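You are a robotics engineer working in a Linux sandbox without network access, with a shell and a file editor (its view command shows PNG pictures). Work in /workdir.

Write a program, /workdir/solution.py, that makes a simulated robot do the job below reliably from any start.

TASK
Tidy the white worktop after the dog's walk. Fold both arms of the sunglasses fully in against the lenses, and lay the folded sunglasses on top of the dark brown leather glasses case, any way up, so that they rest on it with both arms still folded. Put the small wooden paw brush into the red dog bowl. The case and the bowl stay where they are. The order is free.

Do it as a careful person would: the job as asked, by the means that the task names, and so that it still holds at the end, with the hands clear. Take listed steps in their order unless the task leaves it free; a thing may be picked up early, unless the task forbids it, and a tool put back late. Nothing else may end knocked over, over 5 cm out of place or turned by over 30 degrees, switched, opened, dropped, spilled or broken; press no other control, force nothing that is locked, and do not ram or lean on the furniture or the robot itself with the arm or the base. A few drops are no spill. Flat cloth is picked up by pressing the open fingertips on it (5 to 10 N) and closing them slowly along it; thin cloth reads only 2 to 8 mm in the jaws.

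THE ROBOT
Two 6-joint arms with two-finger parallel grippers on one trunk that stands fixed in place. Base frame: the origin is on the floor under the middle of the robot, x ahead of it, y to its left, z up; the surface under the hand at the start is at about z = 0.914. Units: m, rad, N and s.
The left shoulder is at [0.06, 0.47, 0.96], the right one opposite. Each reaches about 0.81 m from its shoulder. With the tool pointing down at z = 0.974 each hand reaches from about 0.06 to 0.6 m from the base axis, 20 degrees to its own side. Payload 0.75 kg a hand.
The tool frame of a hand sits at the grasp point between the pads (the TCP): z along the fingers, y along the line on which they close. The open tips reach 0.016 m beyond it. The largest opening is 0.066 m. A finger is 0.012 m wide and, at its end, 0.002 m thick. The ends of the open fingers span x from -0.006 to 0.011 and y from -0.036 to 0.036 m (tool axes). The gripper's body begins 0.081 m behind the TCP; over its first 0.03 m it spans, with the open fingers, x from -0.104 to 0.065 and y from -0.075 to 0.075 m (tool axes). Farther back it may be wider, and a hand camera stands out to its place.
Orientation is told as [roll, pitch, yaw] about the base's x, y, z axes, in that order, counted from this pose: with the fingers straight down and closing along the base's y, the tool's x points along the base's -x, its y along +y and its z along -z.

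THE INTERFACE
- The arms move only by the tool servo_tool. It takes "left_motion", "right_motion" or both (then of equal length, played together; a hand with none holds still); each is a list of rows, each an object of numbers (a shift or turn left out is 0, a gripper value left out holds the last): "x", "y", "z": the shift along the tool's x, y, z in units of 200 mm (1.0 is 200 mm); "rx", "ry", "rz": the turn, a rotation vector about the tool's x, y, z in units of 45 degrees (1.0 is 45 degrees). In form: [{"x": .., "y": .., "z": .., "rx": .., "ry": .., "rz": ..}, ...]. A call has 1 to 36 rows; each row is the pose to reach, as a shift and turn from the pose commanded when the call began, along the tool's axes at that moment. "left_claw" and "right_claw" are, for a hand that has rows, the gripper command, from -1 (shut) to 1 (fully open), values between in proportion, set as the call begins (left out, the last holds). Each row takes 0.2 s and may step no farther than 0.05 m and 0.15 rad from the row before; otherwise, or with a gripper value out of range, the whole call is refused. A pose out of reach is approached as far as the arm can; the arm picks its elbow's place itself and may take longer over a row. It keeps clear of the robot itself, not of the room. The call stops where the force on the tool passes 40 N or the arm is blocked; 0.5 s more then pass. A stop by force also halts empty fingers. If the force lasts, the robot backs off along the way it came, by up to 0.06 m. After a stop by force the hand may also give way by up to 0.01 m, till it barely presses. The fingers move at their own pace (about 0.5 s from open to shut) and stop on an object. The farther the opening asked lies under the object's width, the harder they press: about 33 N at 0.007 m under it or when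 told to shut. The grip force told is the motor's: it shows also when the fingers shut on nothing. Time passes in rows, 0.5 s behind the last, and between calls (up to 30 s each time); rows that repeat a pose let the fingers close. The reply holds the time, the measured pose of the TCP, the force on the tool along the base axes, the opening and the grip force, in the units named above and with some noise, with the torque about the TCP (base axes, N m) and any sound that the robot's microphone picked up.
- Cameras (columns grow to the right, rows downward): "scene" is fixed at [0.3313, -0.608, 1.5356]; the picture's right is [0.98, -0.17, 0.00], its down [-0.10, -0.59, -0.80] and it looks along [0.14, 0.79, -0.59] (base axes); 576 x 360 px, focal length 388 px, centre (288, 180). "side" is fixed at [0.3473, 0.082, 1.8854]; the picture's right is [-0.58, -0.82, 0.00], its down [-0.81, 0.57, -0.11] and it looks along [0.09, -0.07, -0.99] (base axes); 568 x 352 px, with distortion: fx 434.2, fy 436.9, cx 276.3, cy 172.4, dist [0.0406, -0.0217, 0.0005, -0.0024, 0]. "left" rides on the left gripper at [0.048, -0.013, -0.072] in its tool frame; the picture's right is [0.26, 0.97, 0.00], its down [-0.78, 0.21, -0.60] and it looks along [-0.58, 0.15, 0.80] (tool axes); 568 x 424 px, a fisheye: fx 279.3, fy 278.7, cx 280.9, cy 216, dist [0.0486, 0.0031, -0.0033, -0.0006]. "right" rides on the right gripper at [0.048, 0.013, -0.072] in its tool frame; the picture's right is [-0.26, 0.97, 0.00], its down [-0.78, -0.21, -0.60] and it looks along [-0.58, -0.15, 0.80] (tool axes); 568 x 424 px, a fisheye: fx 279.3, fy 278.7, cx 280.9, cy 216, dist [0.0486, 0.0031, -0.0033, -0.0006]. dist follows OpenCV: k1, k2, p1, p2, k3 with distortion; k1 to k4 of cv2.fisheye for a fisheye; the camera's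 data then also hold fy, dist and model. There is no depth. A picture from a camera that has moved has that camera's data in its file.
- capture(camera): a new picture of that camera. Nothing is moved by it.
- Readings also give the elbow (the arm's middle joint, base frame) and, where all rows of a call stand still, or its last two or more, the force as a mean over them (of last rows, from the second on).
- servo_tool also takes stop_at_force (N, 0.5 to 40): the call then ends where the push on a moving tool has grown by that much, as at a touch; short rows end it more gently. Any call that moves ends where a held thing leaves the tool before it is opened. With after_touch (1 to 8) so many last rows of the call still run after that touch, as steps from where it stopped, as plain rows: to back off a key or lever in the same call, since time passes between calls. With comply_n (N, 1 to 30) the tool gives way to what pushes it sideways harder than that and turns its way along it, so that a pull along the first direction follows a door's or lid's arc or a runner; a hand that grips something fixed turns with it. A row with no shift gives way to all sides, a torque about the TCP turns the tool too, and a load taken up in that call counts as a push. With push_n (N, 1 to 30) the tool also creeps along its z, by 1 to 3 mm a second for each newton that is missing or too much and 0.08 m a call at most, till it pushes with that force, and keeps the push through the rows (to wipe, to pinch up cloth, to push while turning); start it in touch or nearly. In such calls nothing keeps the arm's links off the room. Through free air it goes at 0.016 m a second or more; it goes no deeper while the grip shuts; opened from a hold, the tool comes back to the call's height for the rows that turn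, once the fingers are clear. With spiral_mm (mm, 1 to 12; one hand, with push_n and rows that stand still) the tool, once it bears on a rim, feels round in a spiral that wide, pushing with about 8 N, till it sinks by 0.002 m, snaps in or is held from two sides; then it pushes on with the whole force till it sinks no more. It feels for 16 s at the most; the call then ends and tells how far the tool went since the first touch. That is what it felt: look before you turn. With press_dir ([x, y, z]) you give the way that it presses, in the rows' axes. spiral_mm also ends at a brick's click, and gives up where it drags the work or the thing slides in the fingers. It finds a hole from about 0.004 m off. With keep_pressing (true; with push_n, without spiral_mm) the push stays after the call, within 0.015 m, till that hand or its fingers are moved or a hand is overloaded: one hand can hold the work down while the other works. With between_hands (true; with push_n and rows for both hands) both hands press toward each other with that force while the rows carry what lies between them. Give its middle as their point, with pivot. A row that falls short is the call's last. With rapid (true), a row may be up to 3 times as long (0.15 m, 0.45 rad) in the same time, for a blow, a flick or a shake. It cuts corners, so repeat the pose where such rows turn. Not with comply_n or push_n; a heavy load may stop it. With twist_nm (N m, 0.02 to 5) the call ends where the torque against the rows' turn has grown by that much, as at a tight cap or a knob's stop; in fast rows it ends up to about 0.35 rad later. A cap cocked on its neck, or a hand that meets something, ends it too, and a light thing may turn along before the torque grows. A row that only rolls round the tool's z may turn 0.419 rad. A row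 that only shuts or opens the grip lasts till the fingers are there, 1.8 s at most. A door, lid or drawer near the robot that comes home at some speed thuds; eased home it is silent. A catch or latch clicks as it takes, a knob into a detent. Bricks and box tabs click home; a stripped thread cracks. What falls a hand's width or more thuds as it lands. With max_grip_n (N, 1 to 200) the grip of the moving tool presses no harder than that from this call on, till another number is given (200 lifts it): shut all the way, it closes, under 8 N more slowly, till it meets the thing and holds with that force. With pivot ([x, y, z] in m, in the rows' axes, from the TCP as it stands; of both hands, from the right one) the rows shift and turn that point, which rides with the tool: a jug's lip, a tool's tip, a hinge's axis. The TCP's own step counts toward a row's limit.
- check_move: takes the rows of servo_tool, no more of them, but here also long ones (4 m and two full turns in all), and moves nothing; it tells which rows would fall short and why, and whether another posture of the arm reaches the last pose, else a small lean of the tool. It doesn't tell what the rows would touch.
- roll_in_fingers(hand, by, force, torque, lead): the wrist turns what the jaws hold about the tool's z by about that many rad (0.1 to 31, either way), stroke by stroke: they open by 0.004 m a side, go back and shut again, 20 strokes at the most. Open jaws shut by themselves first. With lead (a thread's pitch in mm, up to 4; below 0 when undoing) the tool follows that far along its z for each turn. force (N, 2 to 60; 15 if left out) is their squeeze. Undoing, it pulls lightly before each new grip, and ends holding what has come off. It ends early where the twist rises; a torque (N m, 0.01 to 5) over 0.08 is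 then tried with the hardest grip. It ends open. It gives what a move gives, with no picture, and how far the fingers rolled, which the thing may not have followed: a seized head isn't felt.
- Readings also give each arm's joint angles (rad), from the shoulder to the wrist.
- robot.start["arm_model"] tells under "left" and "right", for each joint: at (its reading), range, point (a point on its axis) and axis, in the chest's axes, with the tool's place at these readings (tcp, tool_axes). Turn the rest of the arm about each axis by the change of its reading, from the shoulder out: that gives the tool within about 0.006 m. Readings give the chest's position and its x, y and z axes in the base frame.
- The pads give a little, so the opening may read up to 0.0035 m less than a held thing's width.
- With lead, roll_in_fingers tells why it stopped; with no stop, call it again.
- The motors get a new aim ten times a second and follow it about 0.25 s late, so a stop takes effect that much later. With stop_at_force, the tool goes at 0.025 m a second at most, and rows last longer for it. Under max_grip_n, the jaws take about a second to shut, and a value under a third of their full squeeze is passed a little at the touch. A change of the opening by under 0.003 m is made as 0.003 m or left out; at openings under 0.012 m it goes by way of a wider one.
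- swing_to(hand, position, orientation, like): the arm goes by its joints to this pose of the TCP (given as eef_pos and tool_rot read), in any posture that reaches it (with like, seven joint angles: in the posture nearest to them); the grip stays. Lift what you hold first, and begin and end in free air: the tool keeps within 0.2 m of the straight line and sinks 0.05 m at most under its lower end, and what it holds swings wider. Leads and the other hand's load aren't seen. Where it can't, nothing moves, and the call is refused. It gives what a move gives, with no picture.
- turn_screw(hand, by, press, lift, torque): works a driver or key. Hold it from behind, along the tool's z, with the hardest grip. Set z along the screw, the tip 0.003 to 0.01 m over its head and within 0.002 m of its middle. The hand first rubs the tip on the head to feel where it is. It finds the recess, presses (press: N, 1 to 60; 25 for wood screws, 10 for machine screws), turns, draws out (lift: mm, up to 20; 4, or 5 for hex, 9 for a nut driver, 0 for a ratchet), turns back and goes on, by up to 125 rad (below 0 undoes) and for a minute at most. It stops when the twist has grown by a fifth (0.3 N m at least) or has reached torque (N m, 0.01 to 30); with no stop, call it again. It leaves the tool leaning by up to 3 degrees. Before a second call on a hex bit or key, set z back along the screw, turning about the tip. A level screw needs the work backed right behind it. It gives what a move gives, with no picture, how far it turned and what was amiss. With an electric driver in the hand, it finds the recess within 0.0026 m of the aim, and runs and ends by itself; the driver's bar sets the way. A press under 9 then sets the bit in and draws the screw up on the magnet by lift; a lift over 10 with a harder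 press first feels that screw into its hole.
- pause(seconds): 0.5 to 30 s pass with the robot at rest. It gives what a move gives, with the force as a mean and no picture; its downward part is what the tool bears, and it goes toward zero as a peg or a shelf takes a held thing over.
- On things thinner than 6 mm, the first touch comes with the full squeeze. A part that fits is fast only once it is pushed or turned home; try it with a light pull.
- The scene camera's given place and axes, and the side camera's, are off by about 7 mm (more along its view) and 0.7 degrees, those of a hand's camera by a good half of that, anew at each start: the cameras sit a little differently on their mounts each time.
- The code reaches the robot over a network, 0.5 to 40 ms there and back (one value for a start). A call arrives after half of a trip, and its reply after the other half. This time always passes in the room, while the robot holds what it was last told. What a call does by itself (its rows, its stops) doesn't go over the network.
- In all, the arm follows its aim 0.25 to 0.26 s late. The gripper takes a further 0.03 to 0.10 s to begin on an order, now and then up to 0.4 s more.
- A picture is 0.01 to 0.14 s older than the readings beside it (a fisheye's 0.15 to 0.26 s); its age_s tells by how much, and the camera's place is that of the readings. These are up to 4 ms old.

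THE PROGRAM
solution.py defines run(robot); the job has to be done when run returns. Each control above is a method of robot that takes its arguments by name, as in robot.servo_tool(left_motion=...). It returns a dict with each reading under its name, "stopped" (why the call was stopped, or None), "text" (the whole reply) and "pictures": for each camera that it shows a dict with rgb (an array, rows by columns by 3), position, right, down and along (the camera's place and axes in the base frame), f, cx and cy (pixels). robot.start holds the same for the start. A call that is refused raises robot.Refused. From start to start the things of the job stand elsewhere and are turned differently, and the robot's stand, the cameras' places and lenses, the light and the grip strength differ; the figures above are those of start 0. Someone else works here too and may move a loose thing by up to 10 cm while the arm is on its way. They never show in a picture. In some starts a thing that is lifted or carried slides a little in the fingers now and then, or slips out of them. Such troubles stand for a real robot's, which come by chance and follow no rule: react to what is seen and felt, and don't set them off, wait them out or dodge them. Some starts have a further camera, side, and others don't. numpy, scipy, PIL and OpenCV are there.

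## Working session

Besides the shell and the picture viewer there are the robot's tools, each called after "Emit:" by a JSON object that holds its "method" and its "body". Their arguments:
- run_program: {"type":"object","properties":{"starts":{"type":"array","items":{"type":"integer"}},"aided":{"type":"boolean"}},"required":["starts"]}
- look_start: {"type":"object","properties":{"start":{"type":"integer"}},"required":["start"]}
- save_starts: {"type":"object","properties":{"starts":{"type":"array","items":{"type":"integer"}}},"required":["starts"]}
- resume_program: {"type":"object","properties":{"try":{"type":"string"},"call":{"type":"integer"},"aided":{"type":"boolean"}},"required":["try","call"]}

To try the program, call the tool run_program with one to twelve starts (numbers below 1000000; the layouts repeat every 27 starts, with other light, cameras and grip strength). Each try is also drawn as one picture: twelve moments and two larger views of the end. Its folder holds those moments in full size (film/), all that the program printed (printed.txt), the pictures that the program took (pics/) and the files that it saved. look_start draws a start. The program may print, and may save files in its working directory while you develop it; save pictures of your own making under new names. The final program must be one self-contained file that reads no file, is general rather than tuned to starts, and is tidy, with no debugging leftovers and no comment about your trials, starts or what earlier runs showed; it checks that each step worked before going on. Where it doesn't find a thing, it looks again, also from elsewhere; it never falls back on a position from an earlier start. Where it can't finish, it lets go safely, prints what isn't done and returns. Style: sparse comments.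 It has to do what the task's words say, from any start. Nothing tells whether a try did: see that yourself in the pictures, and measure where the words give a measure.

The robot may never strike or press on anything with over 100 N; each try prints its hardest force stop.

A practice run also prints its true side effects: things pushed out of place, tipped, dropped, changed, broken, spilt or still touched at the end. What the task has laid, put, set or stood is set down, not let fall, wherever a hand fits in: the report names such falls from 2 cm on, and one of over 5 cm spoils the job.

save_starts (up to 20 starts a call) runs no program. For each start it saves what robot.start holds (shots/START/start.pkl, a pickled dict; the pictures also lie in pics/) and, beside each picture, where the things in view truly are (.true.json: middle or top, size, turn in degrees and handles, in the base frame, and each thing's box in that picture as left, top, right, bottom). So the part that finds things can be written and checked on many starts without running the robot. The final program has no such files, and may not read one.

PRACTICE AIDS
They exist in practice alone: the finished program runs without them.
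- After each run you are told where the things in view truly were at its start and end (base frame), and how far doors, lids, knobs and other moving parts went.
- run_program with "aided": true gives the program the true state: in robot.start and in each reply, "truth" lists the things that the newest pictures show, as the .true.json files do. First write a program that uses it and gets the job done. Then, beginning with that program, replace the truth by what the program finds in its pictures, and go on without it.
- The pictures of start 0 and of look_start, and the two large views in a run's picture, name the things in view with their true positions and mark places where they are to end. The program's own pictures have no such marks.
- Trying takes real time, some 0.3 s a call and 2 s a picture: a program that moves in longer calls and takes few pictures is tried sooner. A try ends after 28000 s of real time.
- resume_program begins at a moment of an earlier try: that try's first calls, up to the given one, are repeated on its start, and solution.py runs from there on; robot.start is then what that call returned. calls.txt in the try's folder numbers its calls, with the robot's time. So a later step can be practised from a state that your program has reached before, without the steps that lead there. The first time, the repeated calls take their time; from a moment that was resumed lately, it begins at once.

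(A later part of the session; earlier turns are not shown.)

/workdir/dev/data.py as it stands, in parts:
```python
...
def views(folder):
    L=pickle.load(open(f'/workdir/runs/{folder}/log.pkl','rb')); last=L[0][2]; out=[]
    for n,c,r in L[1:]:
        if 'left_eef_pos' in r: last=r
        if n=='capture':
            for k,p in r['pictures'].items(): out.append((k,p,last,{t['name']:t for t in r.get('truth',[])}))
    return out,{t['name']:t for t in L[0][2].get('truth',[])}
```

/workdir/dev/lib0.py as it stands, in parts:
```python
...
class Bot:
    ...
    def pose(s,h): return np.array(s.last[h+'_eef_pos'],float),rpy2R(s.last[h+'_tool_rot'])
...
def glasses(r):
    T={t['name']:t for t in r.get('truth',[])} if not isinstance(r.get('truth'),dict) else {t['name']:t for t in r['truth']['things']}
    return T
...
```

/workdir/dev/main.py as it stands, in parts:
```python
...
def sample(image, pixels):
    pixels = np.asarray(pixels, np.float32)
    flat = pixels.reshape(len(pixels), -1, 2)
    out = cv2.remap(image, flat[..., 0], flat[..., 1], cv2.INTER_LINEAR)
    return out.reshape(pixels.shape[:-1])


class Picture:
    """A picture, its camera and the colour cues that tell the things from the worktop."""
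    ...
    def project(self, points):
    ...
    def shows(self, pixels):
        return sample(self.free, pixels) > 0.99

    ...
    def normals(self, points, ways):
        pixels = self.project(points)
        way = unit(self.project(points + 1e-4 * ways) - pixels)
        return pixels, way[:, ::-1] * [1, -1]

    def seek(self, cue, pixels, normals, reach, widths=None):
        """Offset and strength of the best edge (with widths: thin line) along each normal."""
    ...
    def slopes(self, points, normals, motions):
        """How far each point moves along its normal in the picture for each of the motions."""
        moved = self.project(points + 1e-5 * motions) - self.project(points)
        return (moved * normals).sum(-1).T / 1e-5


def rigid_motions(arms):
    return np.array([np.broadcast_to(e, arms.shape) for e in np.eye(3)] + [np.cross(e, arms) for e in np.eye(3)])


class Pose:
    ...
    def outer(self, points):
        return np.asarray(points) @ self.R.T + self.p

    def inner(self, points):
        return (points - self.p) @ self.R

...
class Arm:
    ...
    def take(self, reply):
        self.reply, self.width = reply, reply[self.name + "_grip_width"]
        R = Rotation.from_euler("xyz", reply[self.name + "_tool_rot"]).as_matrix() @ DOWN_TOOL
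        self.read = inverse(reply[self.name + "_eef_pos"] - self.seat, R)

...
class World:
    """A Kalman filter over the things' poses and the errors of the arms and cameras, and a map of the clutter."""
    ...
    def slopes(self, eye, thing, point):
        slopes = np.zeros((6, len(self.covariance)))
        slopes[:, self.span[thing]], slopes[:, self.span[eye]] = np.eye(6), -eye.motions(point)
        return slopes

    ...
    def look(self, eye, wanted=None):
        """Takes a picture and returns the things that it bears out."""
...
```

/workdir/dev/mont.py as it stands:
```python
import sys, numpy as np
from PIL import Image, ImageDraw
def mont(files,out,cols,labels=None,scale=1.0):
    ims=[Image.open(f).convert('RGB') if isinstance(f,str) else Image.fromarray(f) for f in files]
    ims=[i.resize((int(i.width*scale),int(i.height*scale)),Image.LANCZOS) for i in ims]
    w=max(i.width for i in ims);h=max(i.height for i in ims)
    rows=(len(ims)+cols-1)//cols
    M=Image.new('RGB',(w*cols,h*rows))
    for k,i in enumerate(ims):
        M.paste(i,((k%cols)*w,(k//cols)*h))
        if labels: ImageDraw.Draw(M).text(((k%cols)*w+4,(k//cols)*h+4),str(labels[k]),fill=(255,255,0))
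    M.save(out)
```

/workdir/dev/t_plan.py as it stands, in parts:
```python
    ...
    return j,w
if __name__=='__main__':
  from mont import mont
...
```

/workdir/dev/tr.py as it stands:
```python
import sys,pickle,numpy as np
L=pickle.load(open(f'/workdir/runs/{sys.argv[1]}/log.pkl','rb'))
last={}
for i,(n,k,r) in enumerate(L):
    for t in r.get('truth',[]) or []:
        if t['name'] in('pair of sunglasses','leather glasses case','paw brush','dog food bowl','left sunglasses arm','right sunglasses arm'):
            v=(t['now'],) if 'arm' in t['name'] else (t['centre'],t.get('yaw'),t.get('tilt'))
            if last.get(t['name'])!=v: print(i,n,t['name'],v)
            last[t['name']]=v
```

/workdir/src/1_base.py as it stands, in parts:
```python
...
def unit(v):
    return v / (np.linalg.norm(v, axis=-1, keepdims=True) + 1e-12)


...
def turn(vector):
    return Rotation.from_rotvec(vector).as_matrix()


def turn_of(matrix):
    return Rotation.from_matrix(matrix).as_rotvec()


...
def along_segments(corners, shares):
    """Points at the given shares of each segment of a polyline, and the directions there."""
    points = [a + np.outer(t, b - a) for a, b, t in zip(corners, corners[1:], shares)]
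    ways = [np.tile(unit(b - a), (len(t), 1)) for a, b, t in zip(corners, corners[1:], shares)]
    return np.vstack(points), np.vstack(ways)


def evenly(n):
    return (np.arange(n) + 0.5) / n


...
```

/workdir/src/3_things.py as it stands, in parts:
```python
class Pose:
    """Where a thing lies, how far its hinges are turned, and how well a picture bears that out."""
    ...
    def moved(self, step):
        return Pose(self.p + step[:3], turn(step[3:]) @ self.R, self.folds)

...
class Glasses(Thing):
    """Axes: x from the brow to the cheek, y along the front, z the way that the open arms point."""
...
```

```bash
cd /workdir && grep -n "TRANSFER\|PICK\|PUT" runs/013_start6/full.txt; sed -n '/TRANSFER sung/,$p' runs/013_start6/full.txt | head -36 | cut -c1-170; python dev/tr.py 013_start9 | tail -22; ls runs/013_start6/v*
```

```text
35:34 TRANSFER paw brush dog bowl
43:39 PICK left paw brush 
55:51 PUT left  dog bowl
67:61 TRANSFER sunglasses glasses case
77:68 PICK right sunglasses 
89:82 PUT right  glasses case
61 TRANSFER sunglasses glasses case
  plan [0.1 1.5] right grasp [  0. -38.  18.] [[-0.97, -0.24, -0.0], [-0.04, 0.15, -0.99]] None
  62 follow left [ 330.   88. 1010.] lag [ 0.2 -1.   1.6] t 137.9
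  63 look left | bowl | sungl [478 -76 914] y2 t0 f[87. 82.] [0. 0.] | case | missed []
  64 follow left [ 343.  111. 1012.] lag [0.  0.3 2.2] t 140.5
  65 look left | sungl [479 -76 914] y2 t0 f[87. 82.] [0. 0.] | case | paw b [557 238 928] y121 t6 | missed []
  66 follow left [ 253.  468. 1033.] lag [ 1.6 -0.5  1.2] t 145.8
  67 follow right [ 439.  -86. 1005.] lag [-1.5 -2.5 -1.3] t 151.5
  68 look right | sungl [479 -76 915] y2 t0 f[87. 82.] [0.49 0.61] | missed []
  plan [0.2 1.5] right grasp [  1. -40.  18.] [[-0.97, -0.24, -0.0], [-0.07, 0.29, -0.96]] None
68 PICK right sunglasses 
  69 follow right [ 484. -134.  989.] lag [-1.2 -0.9 -1.2] t 157.0
  70 look right | sungl [479 -76 915] y2 t0 f[87. 82.] [0. 0.] | missed []
  71 follow right [ 482. -122.  958.] lag [0.1 0.6 0.8] t 159.4
  72 look right | sungl [478 -76 915] y2 t1 f[87. 82.] [0. 0.] | missed []
  73 follow right [ 480. -119.  943.] lag [-0.4  0.7 -2.4] t 161.0
  77 settle [ 0.5  0.6 -1.8] [24.2, 17.2, 1.8]
  78 follow right [ 480. -116.  934.] lag [0.4 0.1 1.6] t 166.3
  79 look right | sungl [478 -76 915] y2 t1 f[87. 82.] [0. 0.] | missed []
  80 grip (0.0,) 0.0586 33.5
  81 follow right [ 480. -116.  950.] lag [-0.  -0.9 -2.2] t 169.8
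  82 look right | sungl [479 -77 930] y2 t1 f[87. 82.] [0. 0.] | missed []
82 PUT right  glasses case
  83 follow right [340.  51. 989.] lag [ 2.6 -0.1 -2.3] t 175.6
  84 look right | sungl [363  83 968] y-34 t2 f[87. 82.] [0. 0.] | case | missed []
  85 follow right [340.  51. 978.] lag [ 2.5 -0.5  0.8] t 177.2
  86 settle [ 0.3 -0.1 -1. ] [16.0, 30.8, 4.9]
  87 look right | case | missed []
  88 follow right [338.  52. 968.] lag [0.7 0.6 0.4] t 179.6
  89 grip (0.066,) 0.0659 0.0
  90 follow right [ 335.   42. 1001.] lag [ 0.8 -1.2 -0.5] t 183.7
  91 follow right [ 296.   71. 1024.] lag [-0.6  0.7  0.3] t 187.8
  92 look right | case | missed ['sunglasses']
  93 look scene | bowl | case | paw b [557 239 928] y120 t5 | missed ['sunglasses']
  94 look side | bowl | case | paw b [557 239 928] y121 t5 | missed ['sunglasses']
  95 follow right [ 219.   53. 1085.] lag [-0.5 -1.6 -1.6] t 191.0
0 start dog food bowl ([0.477, 0.356, 0.941], 159.0, 0)
17 servo_tool left sunglasses arm (85.4,)
18 servo_tool left sunglasses arm (85.5,)
18 servo_tool pair of sunglasses ([0.424, -0.014, 0.917], -92.0, 89)
28 servo_tool left sunglasses arm (86.9,)
28 servo_tool right sunglasses arm (81.6,)
28 servo_tool pair of sunglasses ([0.424, -0.013, 0.917], -93.0, 89)
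29 servo_tool left sunglasses arm (87.0,)
29 servo_tool right sunglasses arm (81.7,)
30 servo_tool pair of sunglasses ([0.423, -0.014, 0.917], -92.0, 89)
47 servo_tool paw brush ([0.513, 0.162, 0.931], 60.0, 0)
48 servo_tool paw brush ([0.513, 0.162, 0.95], 60.0, 0)
50 servo_tool paw brush ([0.476, 0.357, 1.009], 105.0, 1)
52 servo_tool paw brush ([0.476, 0.357, 0.946], 105.0, 1)
53 servo_tool paw brush ([0.478, 0.356, 0.951], 104.0, 2)
55 servo_tool paw brush ([0.479, 0.356, 0.942], 105.0, 1)
56 servo_tool paw brush ([0.479, 0.356, 0.941], 104.0, 0)
76 servo_tool right sunglasses arm (81.8,)
76 servo_tool pair of sunglasses ([0.425, -0.014, 0.917], -92.0, 89)
77 servo_tool pair of sunglasses ([0.424, -0.014, 0.939], -92.0, 89)
79 servo_tool pair of sunglasses ([0.361, 0.031, 0.935], -43.0, 104)
79 servo_tool leather glasses case ([0.322, 0.115, 0.93], -84.0, 0)
runs/013_start6/v005_scene.jpg
runs/013_start6/v006_side.jpg
runs/013_start6/v008_right.jpg
runs/013_start6/v010_right.jpg
runs/013_start6/v013_left.jpg
runs/013_start6/v017_right.jpg
runs/013_start6/v023_right.jpg
runs/013_start6/v025_right.jpg
runs/013_start6/v028_right.jpg
runs/013_start6/v034_right.jpg
runs/013_start6/v037_left.jpg
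runs/013_start6/v039_left.jpg
runs/013_start6/v041_left.jpg
runs/013_start6/v043_left.jpg
runs/013_start6/v048_left.jpg
runs/013_start6/v051_left.jpg
runs/013_start6/v053_left.jpg
runs/013_start6/v055_left.jpg
runs/013_start6/v061_left.jpg
runs/013_start6/v063_left.jpg
runs/013_start6/v065_left.jpg
runs/013_start6/v068_right.jpg
runs/013_start6/v070_right.jpg
runs/013_start6/v072_right.jpg
runs/013_start6/v079_right.jpg
runs/013_start6/v082_right.jpg
runs/013_start6/v084_right.jpg
runs/013_start6/v087_right.jpg
runs/013_start6/v092_right.jpg
runs/013_start6/v093_scene.jpg
runs/013_start6/v094_side.jpg
runs/013_start6/v096_right.jpg
runs/013_start6/v097_scene.jpg
runs/013_start6/v098_side.jpg
runs/013_start6/v100_right.jpg
runs/013_start6/v101_scene.jpg
runs/013_start6/v102_side.jpg
runs/013_start6/v104_scene.jpg
runs/013_start6/v105_side.jpg
runs/013_start6/v107_right.jpg
runs/013_start6/v109_right.jpg
runs/013_start6/v112_left.jpg
runs/013_start6/v114_left.jpg
runs/013_start6/v116_left.jpg
runs/013_start6/v118_scene.jpg
runs/013_start6/v119_side.jpg
runs/013_start6/v121_right.jpg
runs/013_start6/v123_right.jpg
runs/013_start6/v126_left.jpg
runs/013_start6/v128_left.jpg
runs/013_start6/v130_left.jpg
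runs/013_start6/v132_scene.jpg
runs/013_start6/v133_side.jpg
runs/013_start6/v135_right.jpg
runs/013_start6/v137_right.jpg
runs/013_start6/v140_left.jpg
runs/013_start6/v142_left.jpg
runs/013_start6/v144_left.jpg
runs/013_start6/v146_scene.jpg
runs/013_start6/v147_side.jpg
runs/013_start6/v149_right.jpg
runs/013_start6/v151_right.jpg
runs/013_start6/v154_left.jpg
runs/013_start6/v156_left.jpg
runs/013_start6/v158_left.jpg
runs/013_start6/v160_scene.jpg
runs/013_start6/v161_side.jpg
runs/013_start6/v163_right.jpg
runs/013_start6/v165_right.jpg
runs/013_start6/v168_left.jpg
runs/013_start6/v170_left.jpg
runs/013_start6/v172_left.jpg
```

```bash
cd /workdir && cat > dev/raw.py <<'EOF'
import sys,pickle
sys.path.insert(0,'/workdir/dev')
from mont import mont
I=[];N=[]
for arg in sys.argv[1:]:
    d,_,sel=arg.partition(':');L=pickle.load(open(f'/workdir/runs/{d}/log.pkl','rb'))
    for x in sel.split(','):
        a,_,b=x.partition('-')
        for i in range(int(a),int(b or a)+1):
            if i<len(L) and L[i][0]=='capture':
                for k,p in L[i][2]['pictures'].items(): I.append(p['rgb']);N.append(f'{d} {i} {k}')
mont(I,'/workdir/dev/a.png',min(3,len(I)) if len(I)<10 else 4,N,1 if len(I)<10 else .75)
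EOF
ls -la runs/013_*/log.pkl; sed -n '/PUT left  glasses/,$p' runs/013_start9/full.txt | head -16 | cut -c1-170; sed -n 5,32p runs/013_start25/full.txt | cut -c1-170; python dev/raw.py 013_start6:82-96 013_start9:80-84
```

```text
-rw-r--r-- 1 agent agent 28242174 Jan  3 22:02 runs/013_start25/log.pkl
-rw-r--r-- 1 agent agent 53433847 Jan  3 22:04 runs/013_start6/log.pkl
-rw-r--r-- 1 agent agent 50842551 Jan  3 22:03 runs/013_start9/log.pkl
78 PUT left  glasses case
   !! 79 stopped in row 12 (left hand): the held thing left the tool; the commanded pose is now the measured one {'stopped in row 12 (left hand)': 'the held thing left th
Setback: the left arm stopped: stopped in row 12 (left hand): the held thing left the tool; the commanded pose is now the measured one
79 RECOVER
  81 grip (0.0,) 0.0 24.1
81 TRANSFER sunglasses glasses case
  plan [0.3 0.1] left grasp [  1. -41.  18.] [[0.97, 0.24, 0.0], [0.04, -0.15, -0.99]] None
  82 follow left [ 298.  141. 1008.] lag [-3.   2.5 -1.8] t 166.7
  83 grip (0.066,) 0.0658 0.1
  84 look left | case | missed ['sunglasses']
  85 follow left [ 329.   52. 1007.] lag [-1.1  1.5  1. ] t 172.6
  86 look left | case | missed ['sunglasses']
  87 look scene | bowl | case | paw b [473 355 927] y104 t2 | missed ['sunglasses']
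  88 look side | bowl | sungl [382  46 915] y5 t5 f[87. 82.] [0. 0.] | paw b [473 355 927] y105 t2 | missed []
  89 follow left [ 294.  102. 1045.] lag [-0.4  0.5 -0.7] t 176.4
  90 look left | case | missed ['sunglasses']
  6 look side | bowl | sungl [416 -28 914] y-1 t0 f[0. 0.] [0. 0.] | case | paw b [469 119 914] y174 t0 | missed []
6 FOLD
  7 follow right [ 378.  -27. 1009.] lag [1.4 0.3 3.2] t 18.5
  8 look right | sungl [411 -25 914] y-1 t0 f[0. 0.] [0.29 0.28] | paw b [464 121 914] y174 t0 | missed []
  9 follow right [ 340.  -78. 1048.] lag [-0.9  0.4  2.4] t 21.8
  10 look right | sungl [408 -24 914] y-1 t0 f[ 1. -1.] [0.45 0.58] | case | paw b [462 122 914] y174 t0 | missed []
  11 follow right [ 254. -472. 1032.] lag [0.3 0.1 1. ] t 27.9
  12 follow left [ 361.  -14. 1004.] lag [-0.4  0.4  2. ] t 34.6
  13 look left | sungl [409 -29 914] y-1 t0 f[-0. -1.] [0.37 0.12] | paw b [462 118 914] y174 t0 | missed []
  14 follow left [ 322.   35. 1037.] lag [-0.5  0.8  0.4] t 37.6
  15 look left | sungl [409 -29 914] y-1 t0 f[-0. -1.] [0.62 0.29] | paw b [462 117 914] y174 t0 | missed []
  16 follow left [ 337.    5. 1099.] lag [ 0.6 -0.6  1.2] t 40.5
  17 look left | bowl | sungl [408 -29 914] y-1 t0 f[-0. -1.] [0.75 0.5 ] | paw b [462 117 914] y174 t0 | missed []
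  18 grip (0.0,) 0.0 19.1
  19 follow left [408.  74. 984.] lag [-0.5 -0.1  1.5] t 45.6
  20 look left | sungl [409 -29 914] y-1 t0 f[-0. -1.] [0.16 0.  ] | paw b [463 117 914] y174 t0 | missed []
  21 follow left [407. -32. 946.] lag [ 0.2 -1.7  4.4] t 52.3
  22 settle [ 1.  -1.7  2.9] [9.8, -25.7, -0.6]
  23 follow left [397. -28. 981.] lag [-0.5  2.1 -2. ] t 55.3
  24 follow left [ 366.  -12. 1005.] lag [ 1.  -1.6  3.2] t 58.0
  25 grip (0.066,) 0.0661 0.0
  26 look left | sungl [409 -30 914] y-1 t1 f[86. -1.] [0.74 0.21] | paw b [463 117 914] y174 t0 | missed []
  27 follow left [ 338.   41. 1038.] lag [ 0.3 -3.2  2. ] t 62.6
  28 look left | sungl [409 -30 914] y-1 t1 f[86. -1.] [0.62 0.82] | paw b [463 117 914] y174 t0 | missed []
  29 grip (0.0,) 0.0 21.2
  30 follow left [ 250.  476. 1032.] lag [ 1.  -1.   1.9] t 70.8
  31 follow right [ 403. -137.  978.] lag [-1.4 -1.1 -2.1] t 76.5
  32 look right |  | missed ['sunglasses']
```

View /workdir/dev/a.png

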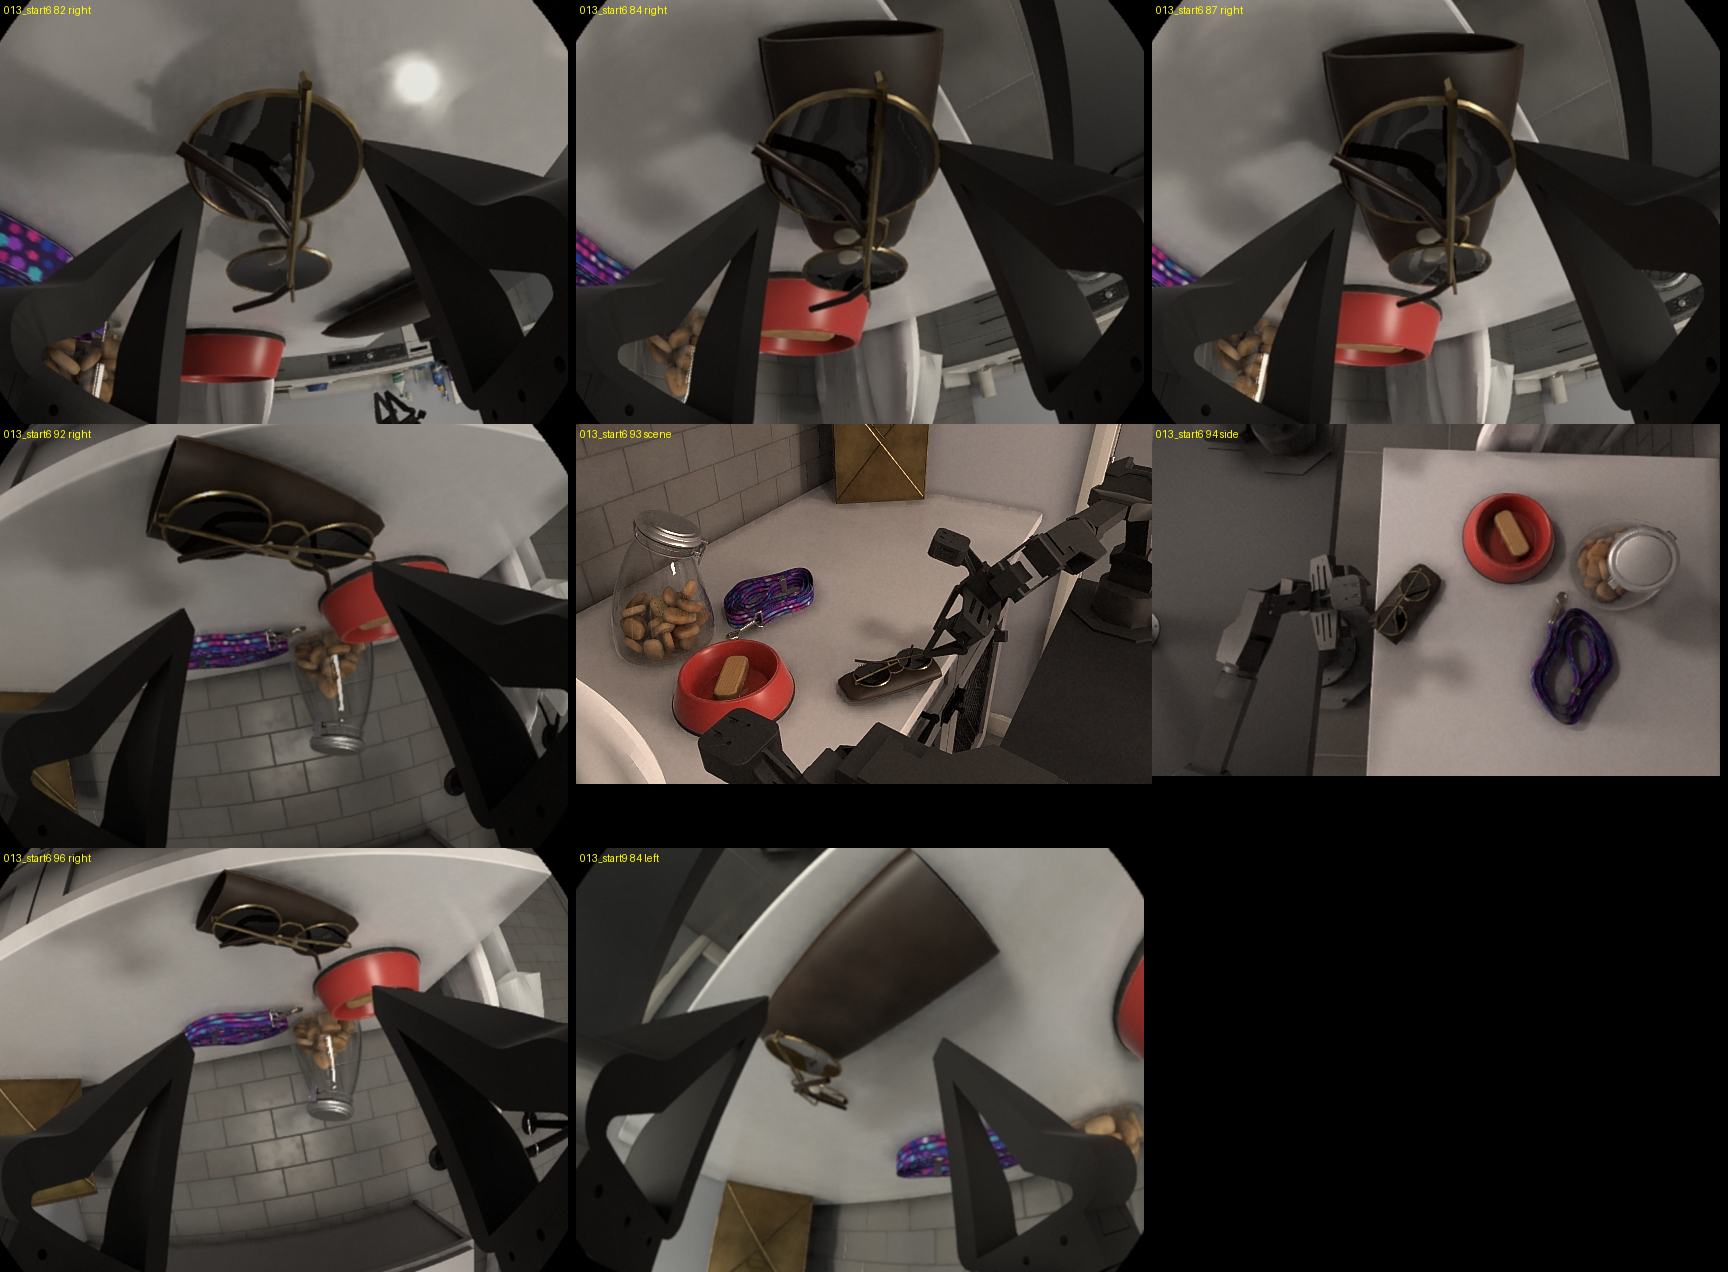

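```bash
cd /workdir && cat > dev/t_gold.py <<'EOF'
import sys,pickle
sys.path.insert(0,'/workdir/dev')
from main import *
from mont import mont
I=[];N=[]
for arg in sys.argv[1:]:
    d,_,sel=arg.partition(':');L=pickle.load(open(f'/workdir/runs/{d}/log.pkl','rb'))
    for i in map(int,sel.split(',')):
        for k,p in L[i][2]['pictures'].items():
            P=Picture(p);I+=[p['rgb'],np.dstack([(P.cues['tan']*400).clip(0,255).astype(np.uint8)]*3)];N+=[f'{d} {i} {k}','']
mont(I,'/workdir/dev/a.png',4,N,.8)
EOF
python dev/t_gold.py 013_start6:87,92,93 013_start9:86,90,88 013_start25:32,26
```

```text
(no output)
```

View /workdir/dev/a.png

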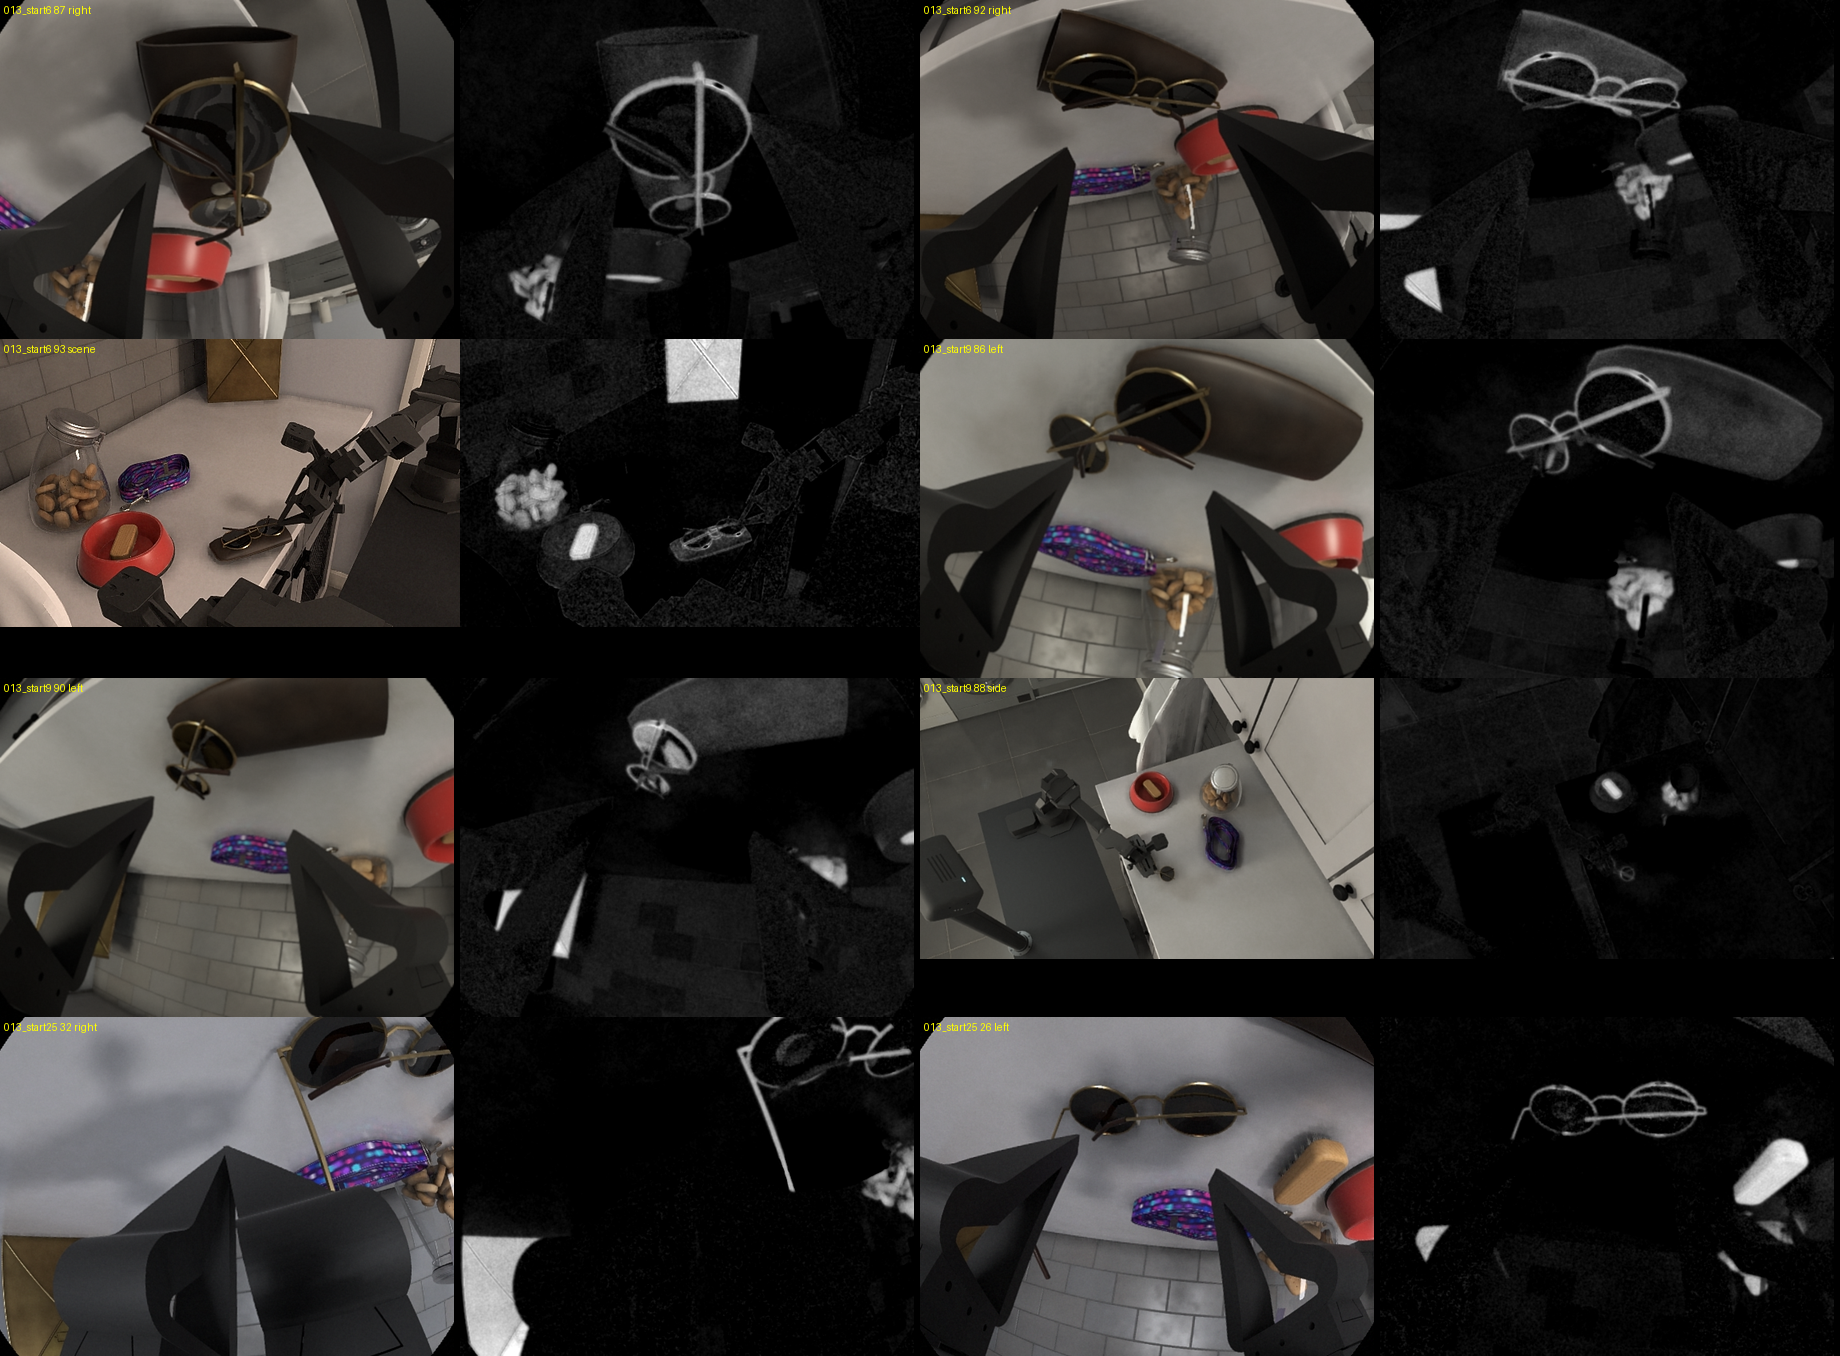

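```bash
cd /workdir && cat > dev/t_flat.py <<'EOF'
import sys,pickle
sys.path.insert(0,'/workdir/dev')
from main import *
from mont import mont
def replay(folder):
    """yields (i, world, eye) with readings applied; caller looks"""
    L=pickle.load(open(f'/workdir/runs/{folder}/log.pkl','rb'))
    class R:
        start=L[0][2]
        def capture(s,camera): return s.cur
    r=R();w=World(r);w.T={}
    for i,(n,k,rep) in enumerate(L):
        for t in rep.get('truth',[]) or []: w.T[t['name']]=t
        if n=='capture':
            r.cur=rep;yield i,w,[e for e in w.arms+w.cameras if e.name==k['camera']][0]
        elif 'left_eef_pos' in rep:
            for a in w.arms: a.take(rep)
if __name__=='__main__':
  I=[];N=[]
  for i,w,e in replay('013_start6'):
    if i>72: break
    w.look(e)
    if i in(8,34,70,72):
        g=w.glasses.sighting;u,v=np.mgrid[-.04:.04:.0002,-.085:.085:.0002]
        px=w.picture.project(w.glasses.pose.outer(np.dstack([u,v,u*0+.0055])))
        im=np.dstack([sample(c,px) for c in cv2.split(w.picture.rgb)]);im=(im*1.6).clip(0,255).astype(np.uint8)
        im[::50]=im[::50]//2+[0,100,0];im[:,25::50]=im[:,25::50]//2+[0,100,0];I.append(im);N.append(f'{i} eye {w.glasses.pose.inner(w.picture.p).round(3)}')
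  mont(I,'dev/a.png',2,N)
EOF
python dev/t_flat.py
```

```text
(no output)
```

View /workdir/dev/a.png

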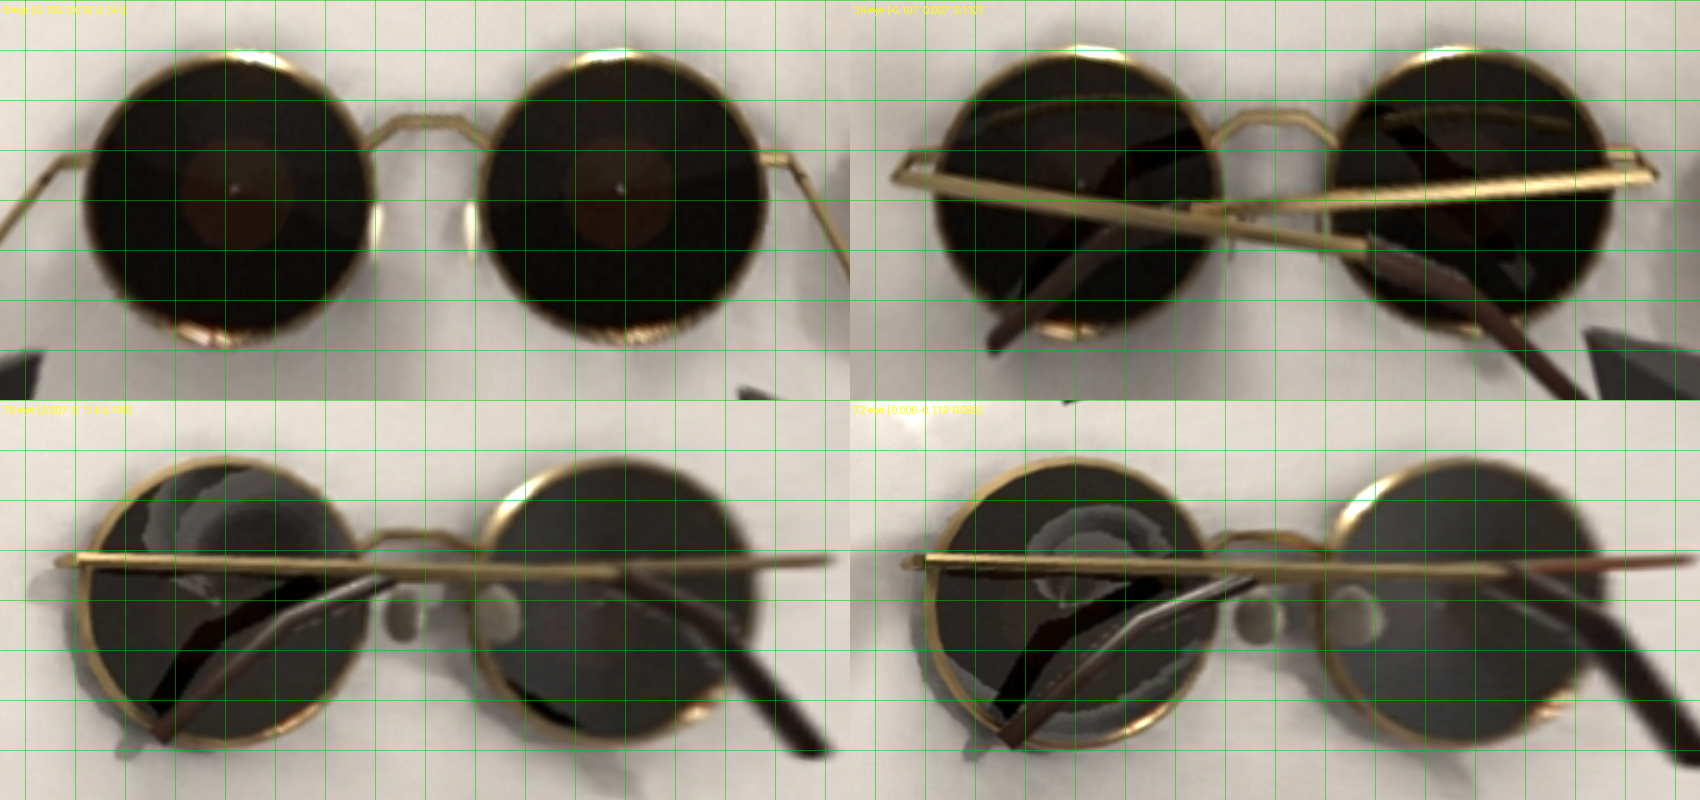

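```bash
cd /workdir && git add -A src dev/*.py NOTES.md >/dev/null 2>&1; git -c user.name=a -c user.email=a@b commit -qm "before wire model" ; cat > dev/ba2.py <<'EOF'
import sys,pickle,os
sys.path.insert(0,'/workdir/dev')
from t_flat import *
V=[]
for f,last in(('013_start6',83),('013_start9',78),('013_start25',60),('007_start0',999),('007_start19',999),('007_start10',999)):
    for i,w,e in replay(f):
        if i>last: break
        g=w.glasses;F=np.radians([w.T[n+' sunglasses arm']['now'] for n in('left','right')])
        if g.pose is not None: g.pose.folds=F.copy()
        if g in w.look(e) and e in w.arms and np.linalg.norm(w.picture.p-g.pose.p)<.27:
            P=w.picture;P.cues={'tan':P.cues['tan']};V.append([P,Pose(g.sighting.p,g.sighting.R,F),g.sighting])
print(len(V))
names='lu lv lz ru rv zc zs z2 b1u b1z b2u b2v b2z a1u a1v a2u a2v'.split()
x=np.array([.4,39.5,4.5,28.2,27.5,-1.2,0,0,-9,4,-13.5,6,3,-7.7,72.8,-1.9,72.1])
def model(x,F):
    lu,lv,lz,ru,rv,zc,zs,z2,b1u,b1z,b2u,b2v,b2z,a1u,a1v,a2u,a2v=x/1000
    a=np.linspace(0,2*np.pi,32,endpoint=False)
    rim=np.c_[lu+ru*np.cos(a),lv+rv*np.sin(a),lz+zc*np.cos(a)+zs*np.sin(a)+z2*np.cos(2*a)];rw=unit(np.roll(rim,-1,0)-np.roll(rim,1,0))
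    b,bw=along_segments(np.array([[b1u,.012,b1z],[b2u,b2v,b2z],[b2u,0,b2z]]),[[.4,.7],[.4,.8]])
    P=[];W=[]
    for s,f in zip((1,-1),F):
        m=[1,s,1];h=Glasses.hinge*m
        c=(np.array([[a1u,a1v,.011],[a2u,a2v,.095]])*m-h)@turn(s*f*Glasses.hinge_axis).T+h
        ap,aw=along_segments(c,[evenly(16)])
        P+=[rim*m,b*m,ap];W+=[rw*m,bw*m,aw]
    return np.vstack(P),np.vstack(W)
for it in range(8):
    H=np.eye(len(x))*.01;gr=np.zeros(len(x));res=[];st=[]
    for v in V:
        P,pose,_=v
        for inner in range(2):
            pts,ways=model(x,pose.folds);pts=pose.outer(pts);px,n=P.normals(pts,ways@pose.R.T)
            sc=P.focal[0]/np.linalg.norm(pts-P.p,axis=1)
            off,s=P.seek('tan',px,n,4 if it<2 else 3,.0022*sc)
            wt=(s>.05)/(1+(off/(.0006*sc+.3))**2)**2
            A=P.slopes(pts,n,rigid_motions(pts-pose.p));N=np.linalg.inv((A.T*wt)@A+np.eye(6))
            v[1]=pose=pose.moved(N@((A.T*wt)@off))
        B=P.slopes(pts,n,np.array([(model(x+e,pose.folds)[0]-model(x,pose.folds)[0])@pose.R.T for e in np.eye(len(x))]))
        B=B-A@N@(A.T*wt)@B;H+=(B.T*wt)@B;gr+=(B.T*wt)@off
        res.append(np.where(s>.05,off/sc*1e3,np.nan));st.append(np.where(P.shows(px),s,np.nan))
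    x=x+np.linalg.solve(H,gr)
    print(it,np.nanmedian(abs(np.array(res))).round(3))
print(dict(zip(names,x.round(1).tolist())))
print('strength pct',np.nanpercentile(st,[2,5,10,25,50,90]).round(3))
print('per view median',np.sort(np.nanmedian(st,1)).round(2))
D=np.array([np.r_[v[2].inner(v[1].p)*1e3,turn_of(v[2].R.T@v[1].R)*1e3] for v in V]);print(np.median(D,0).round(1),D.std(0).round(1))
EOF
python dev/ba2.py
```

```text
bash: git: command not found
Traceback (most recent call last):
  File "/workdir/dev/ba2.py", line 6, in <module>
    for i,w,e in replay(f):
                 ~~~~~~^^^
  File "/workdir/dev/t_flat.py", line 15, in replay
    r.cur=rep;yield i,w,[e for e in w.arms+w.cameras if e.name==k['camera']][0]
                                                                ~^^^^^^^^^^
KeyError: 'camera'
```

```bash
cd /workdir && mkdir -p old && cp -r src old/src1 && sed -i "s/if e.name==k\['camera'\]/if e.name in rep['pictures']/" dev/t_flat.py && python dev/ba2.py
```

```text
100
0 0.226
1 0.119
2 0.123
3 0.12
4 0.112
5 0.108
6 0.107
7 0.106
{'lu': 0.5, 'lv': 39.2, 'lz': 3.7, 'ru': 27.8, 'rv': 27.9, 'zc': -1.0, 'zs': -0.0, 'z2': 0.0, 'b1u': -9.8, 'b1z': 3.3, 'b2u': -13.3, 'b2v': 5.9, 'b2z': 1.9, 'a1u': -7.4, 'a1v': 72.5, 'a2u': -1.8, 'a2v': 71.8}
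strength pct [0.019 0.039 0.059 0.094 0.135 0.223]
per view median [0.08 0.08 0.1  0.11 0.11 0.11 0.11 0.11 0.11 0.11 0.11 0.11 0.11 0.11
 0.11 0.11 0.12 0.12 0.12 0.12 0.12 0.12 0.12 0.12 0.12 0.12 0.12 0.12
 0.12 0.12 0.12 0.12 0.13 0.13 0.13 0.13 0.13 0.13 0.13 0.13 0.13 0.13
 0.13 0.13 0.13 0.13 0.13 0.13 0.14 0.14 0.14 0.14 0.14 0.14 0.14 0.14
 0.15 0.15 0.15 0.15 0.15 0.15 0.15 0.15 0.15 0.15 0.15 0.15 0.15 0.15
 0.15 0.15 0.15 0.15 0.15 0.15 0.16 0.16 0.16 0.16 0.17 0.17 0.17 0.18
 0.18 0.18 0.18 0.18 0.18 0.19 0.19 0.19 0.2  0.2  0.2  0.21 0.21 0.21
 0.22 0.22]
[-1.1  0.3  1.4 -0.5  0.4 -1.1] [ 2.3  2.4  1.5 13.  13.2 13. ]
```

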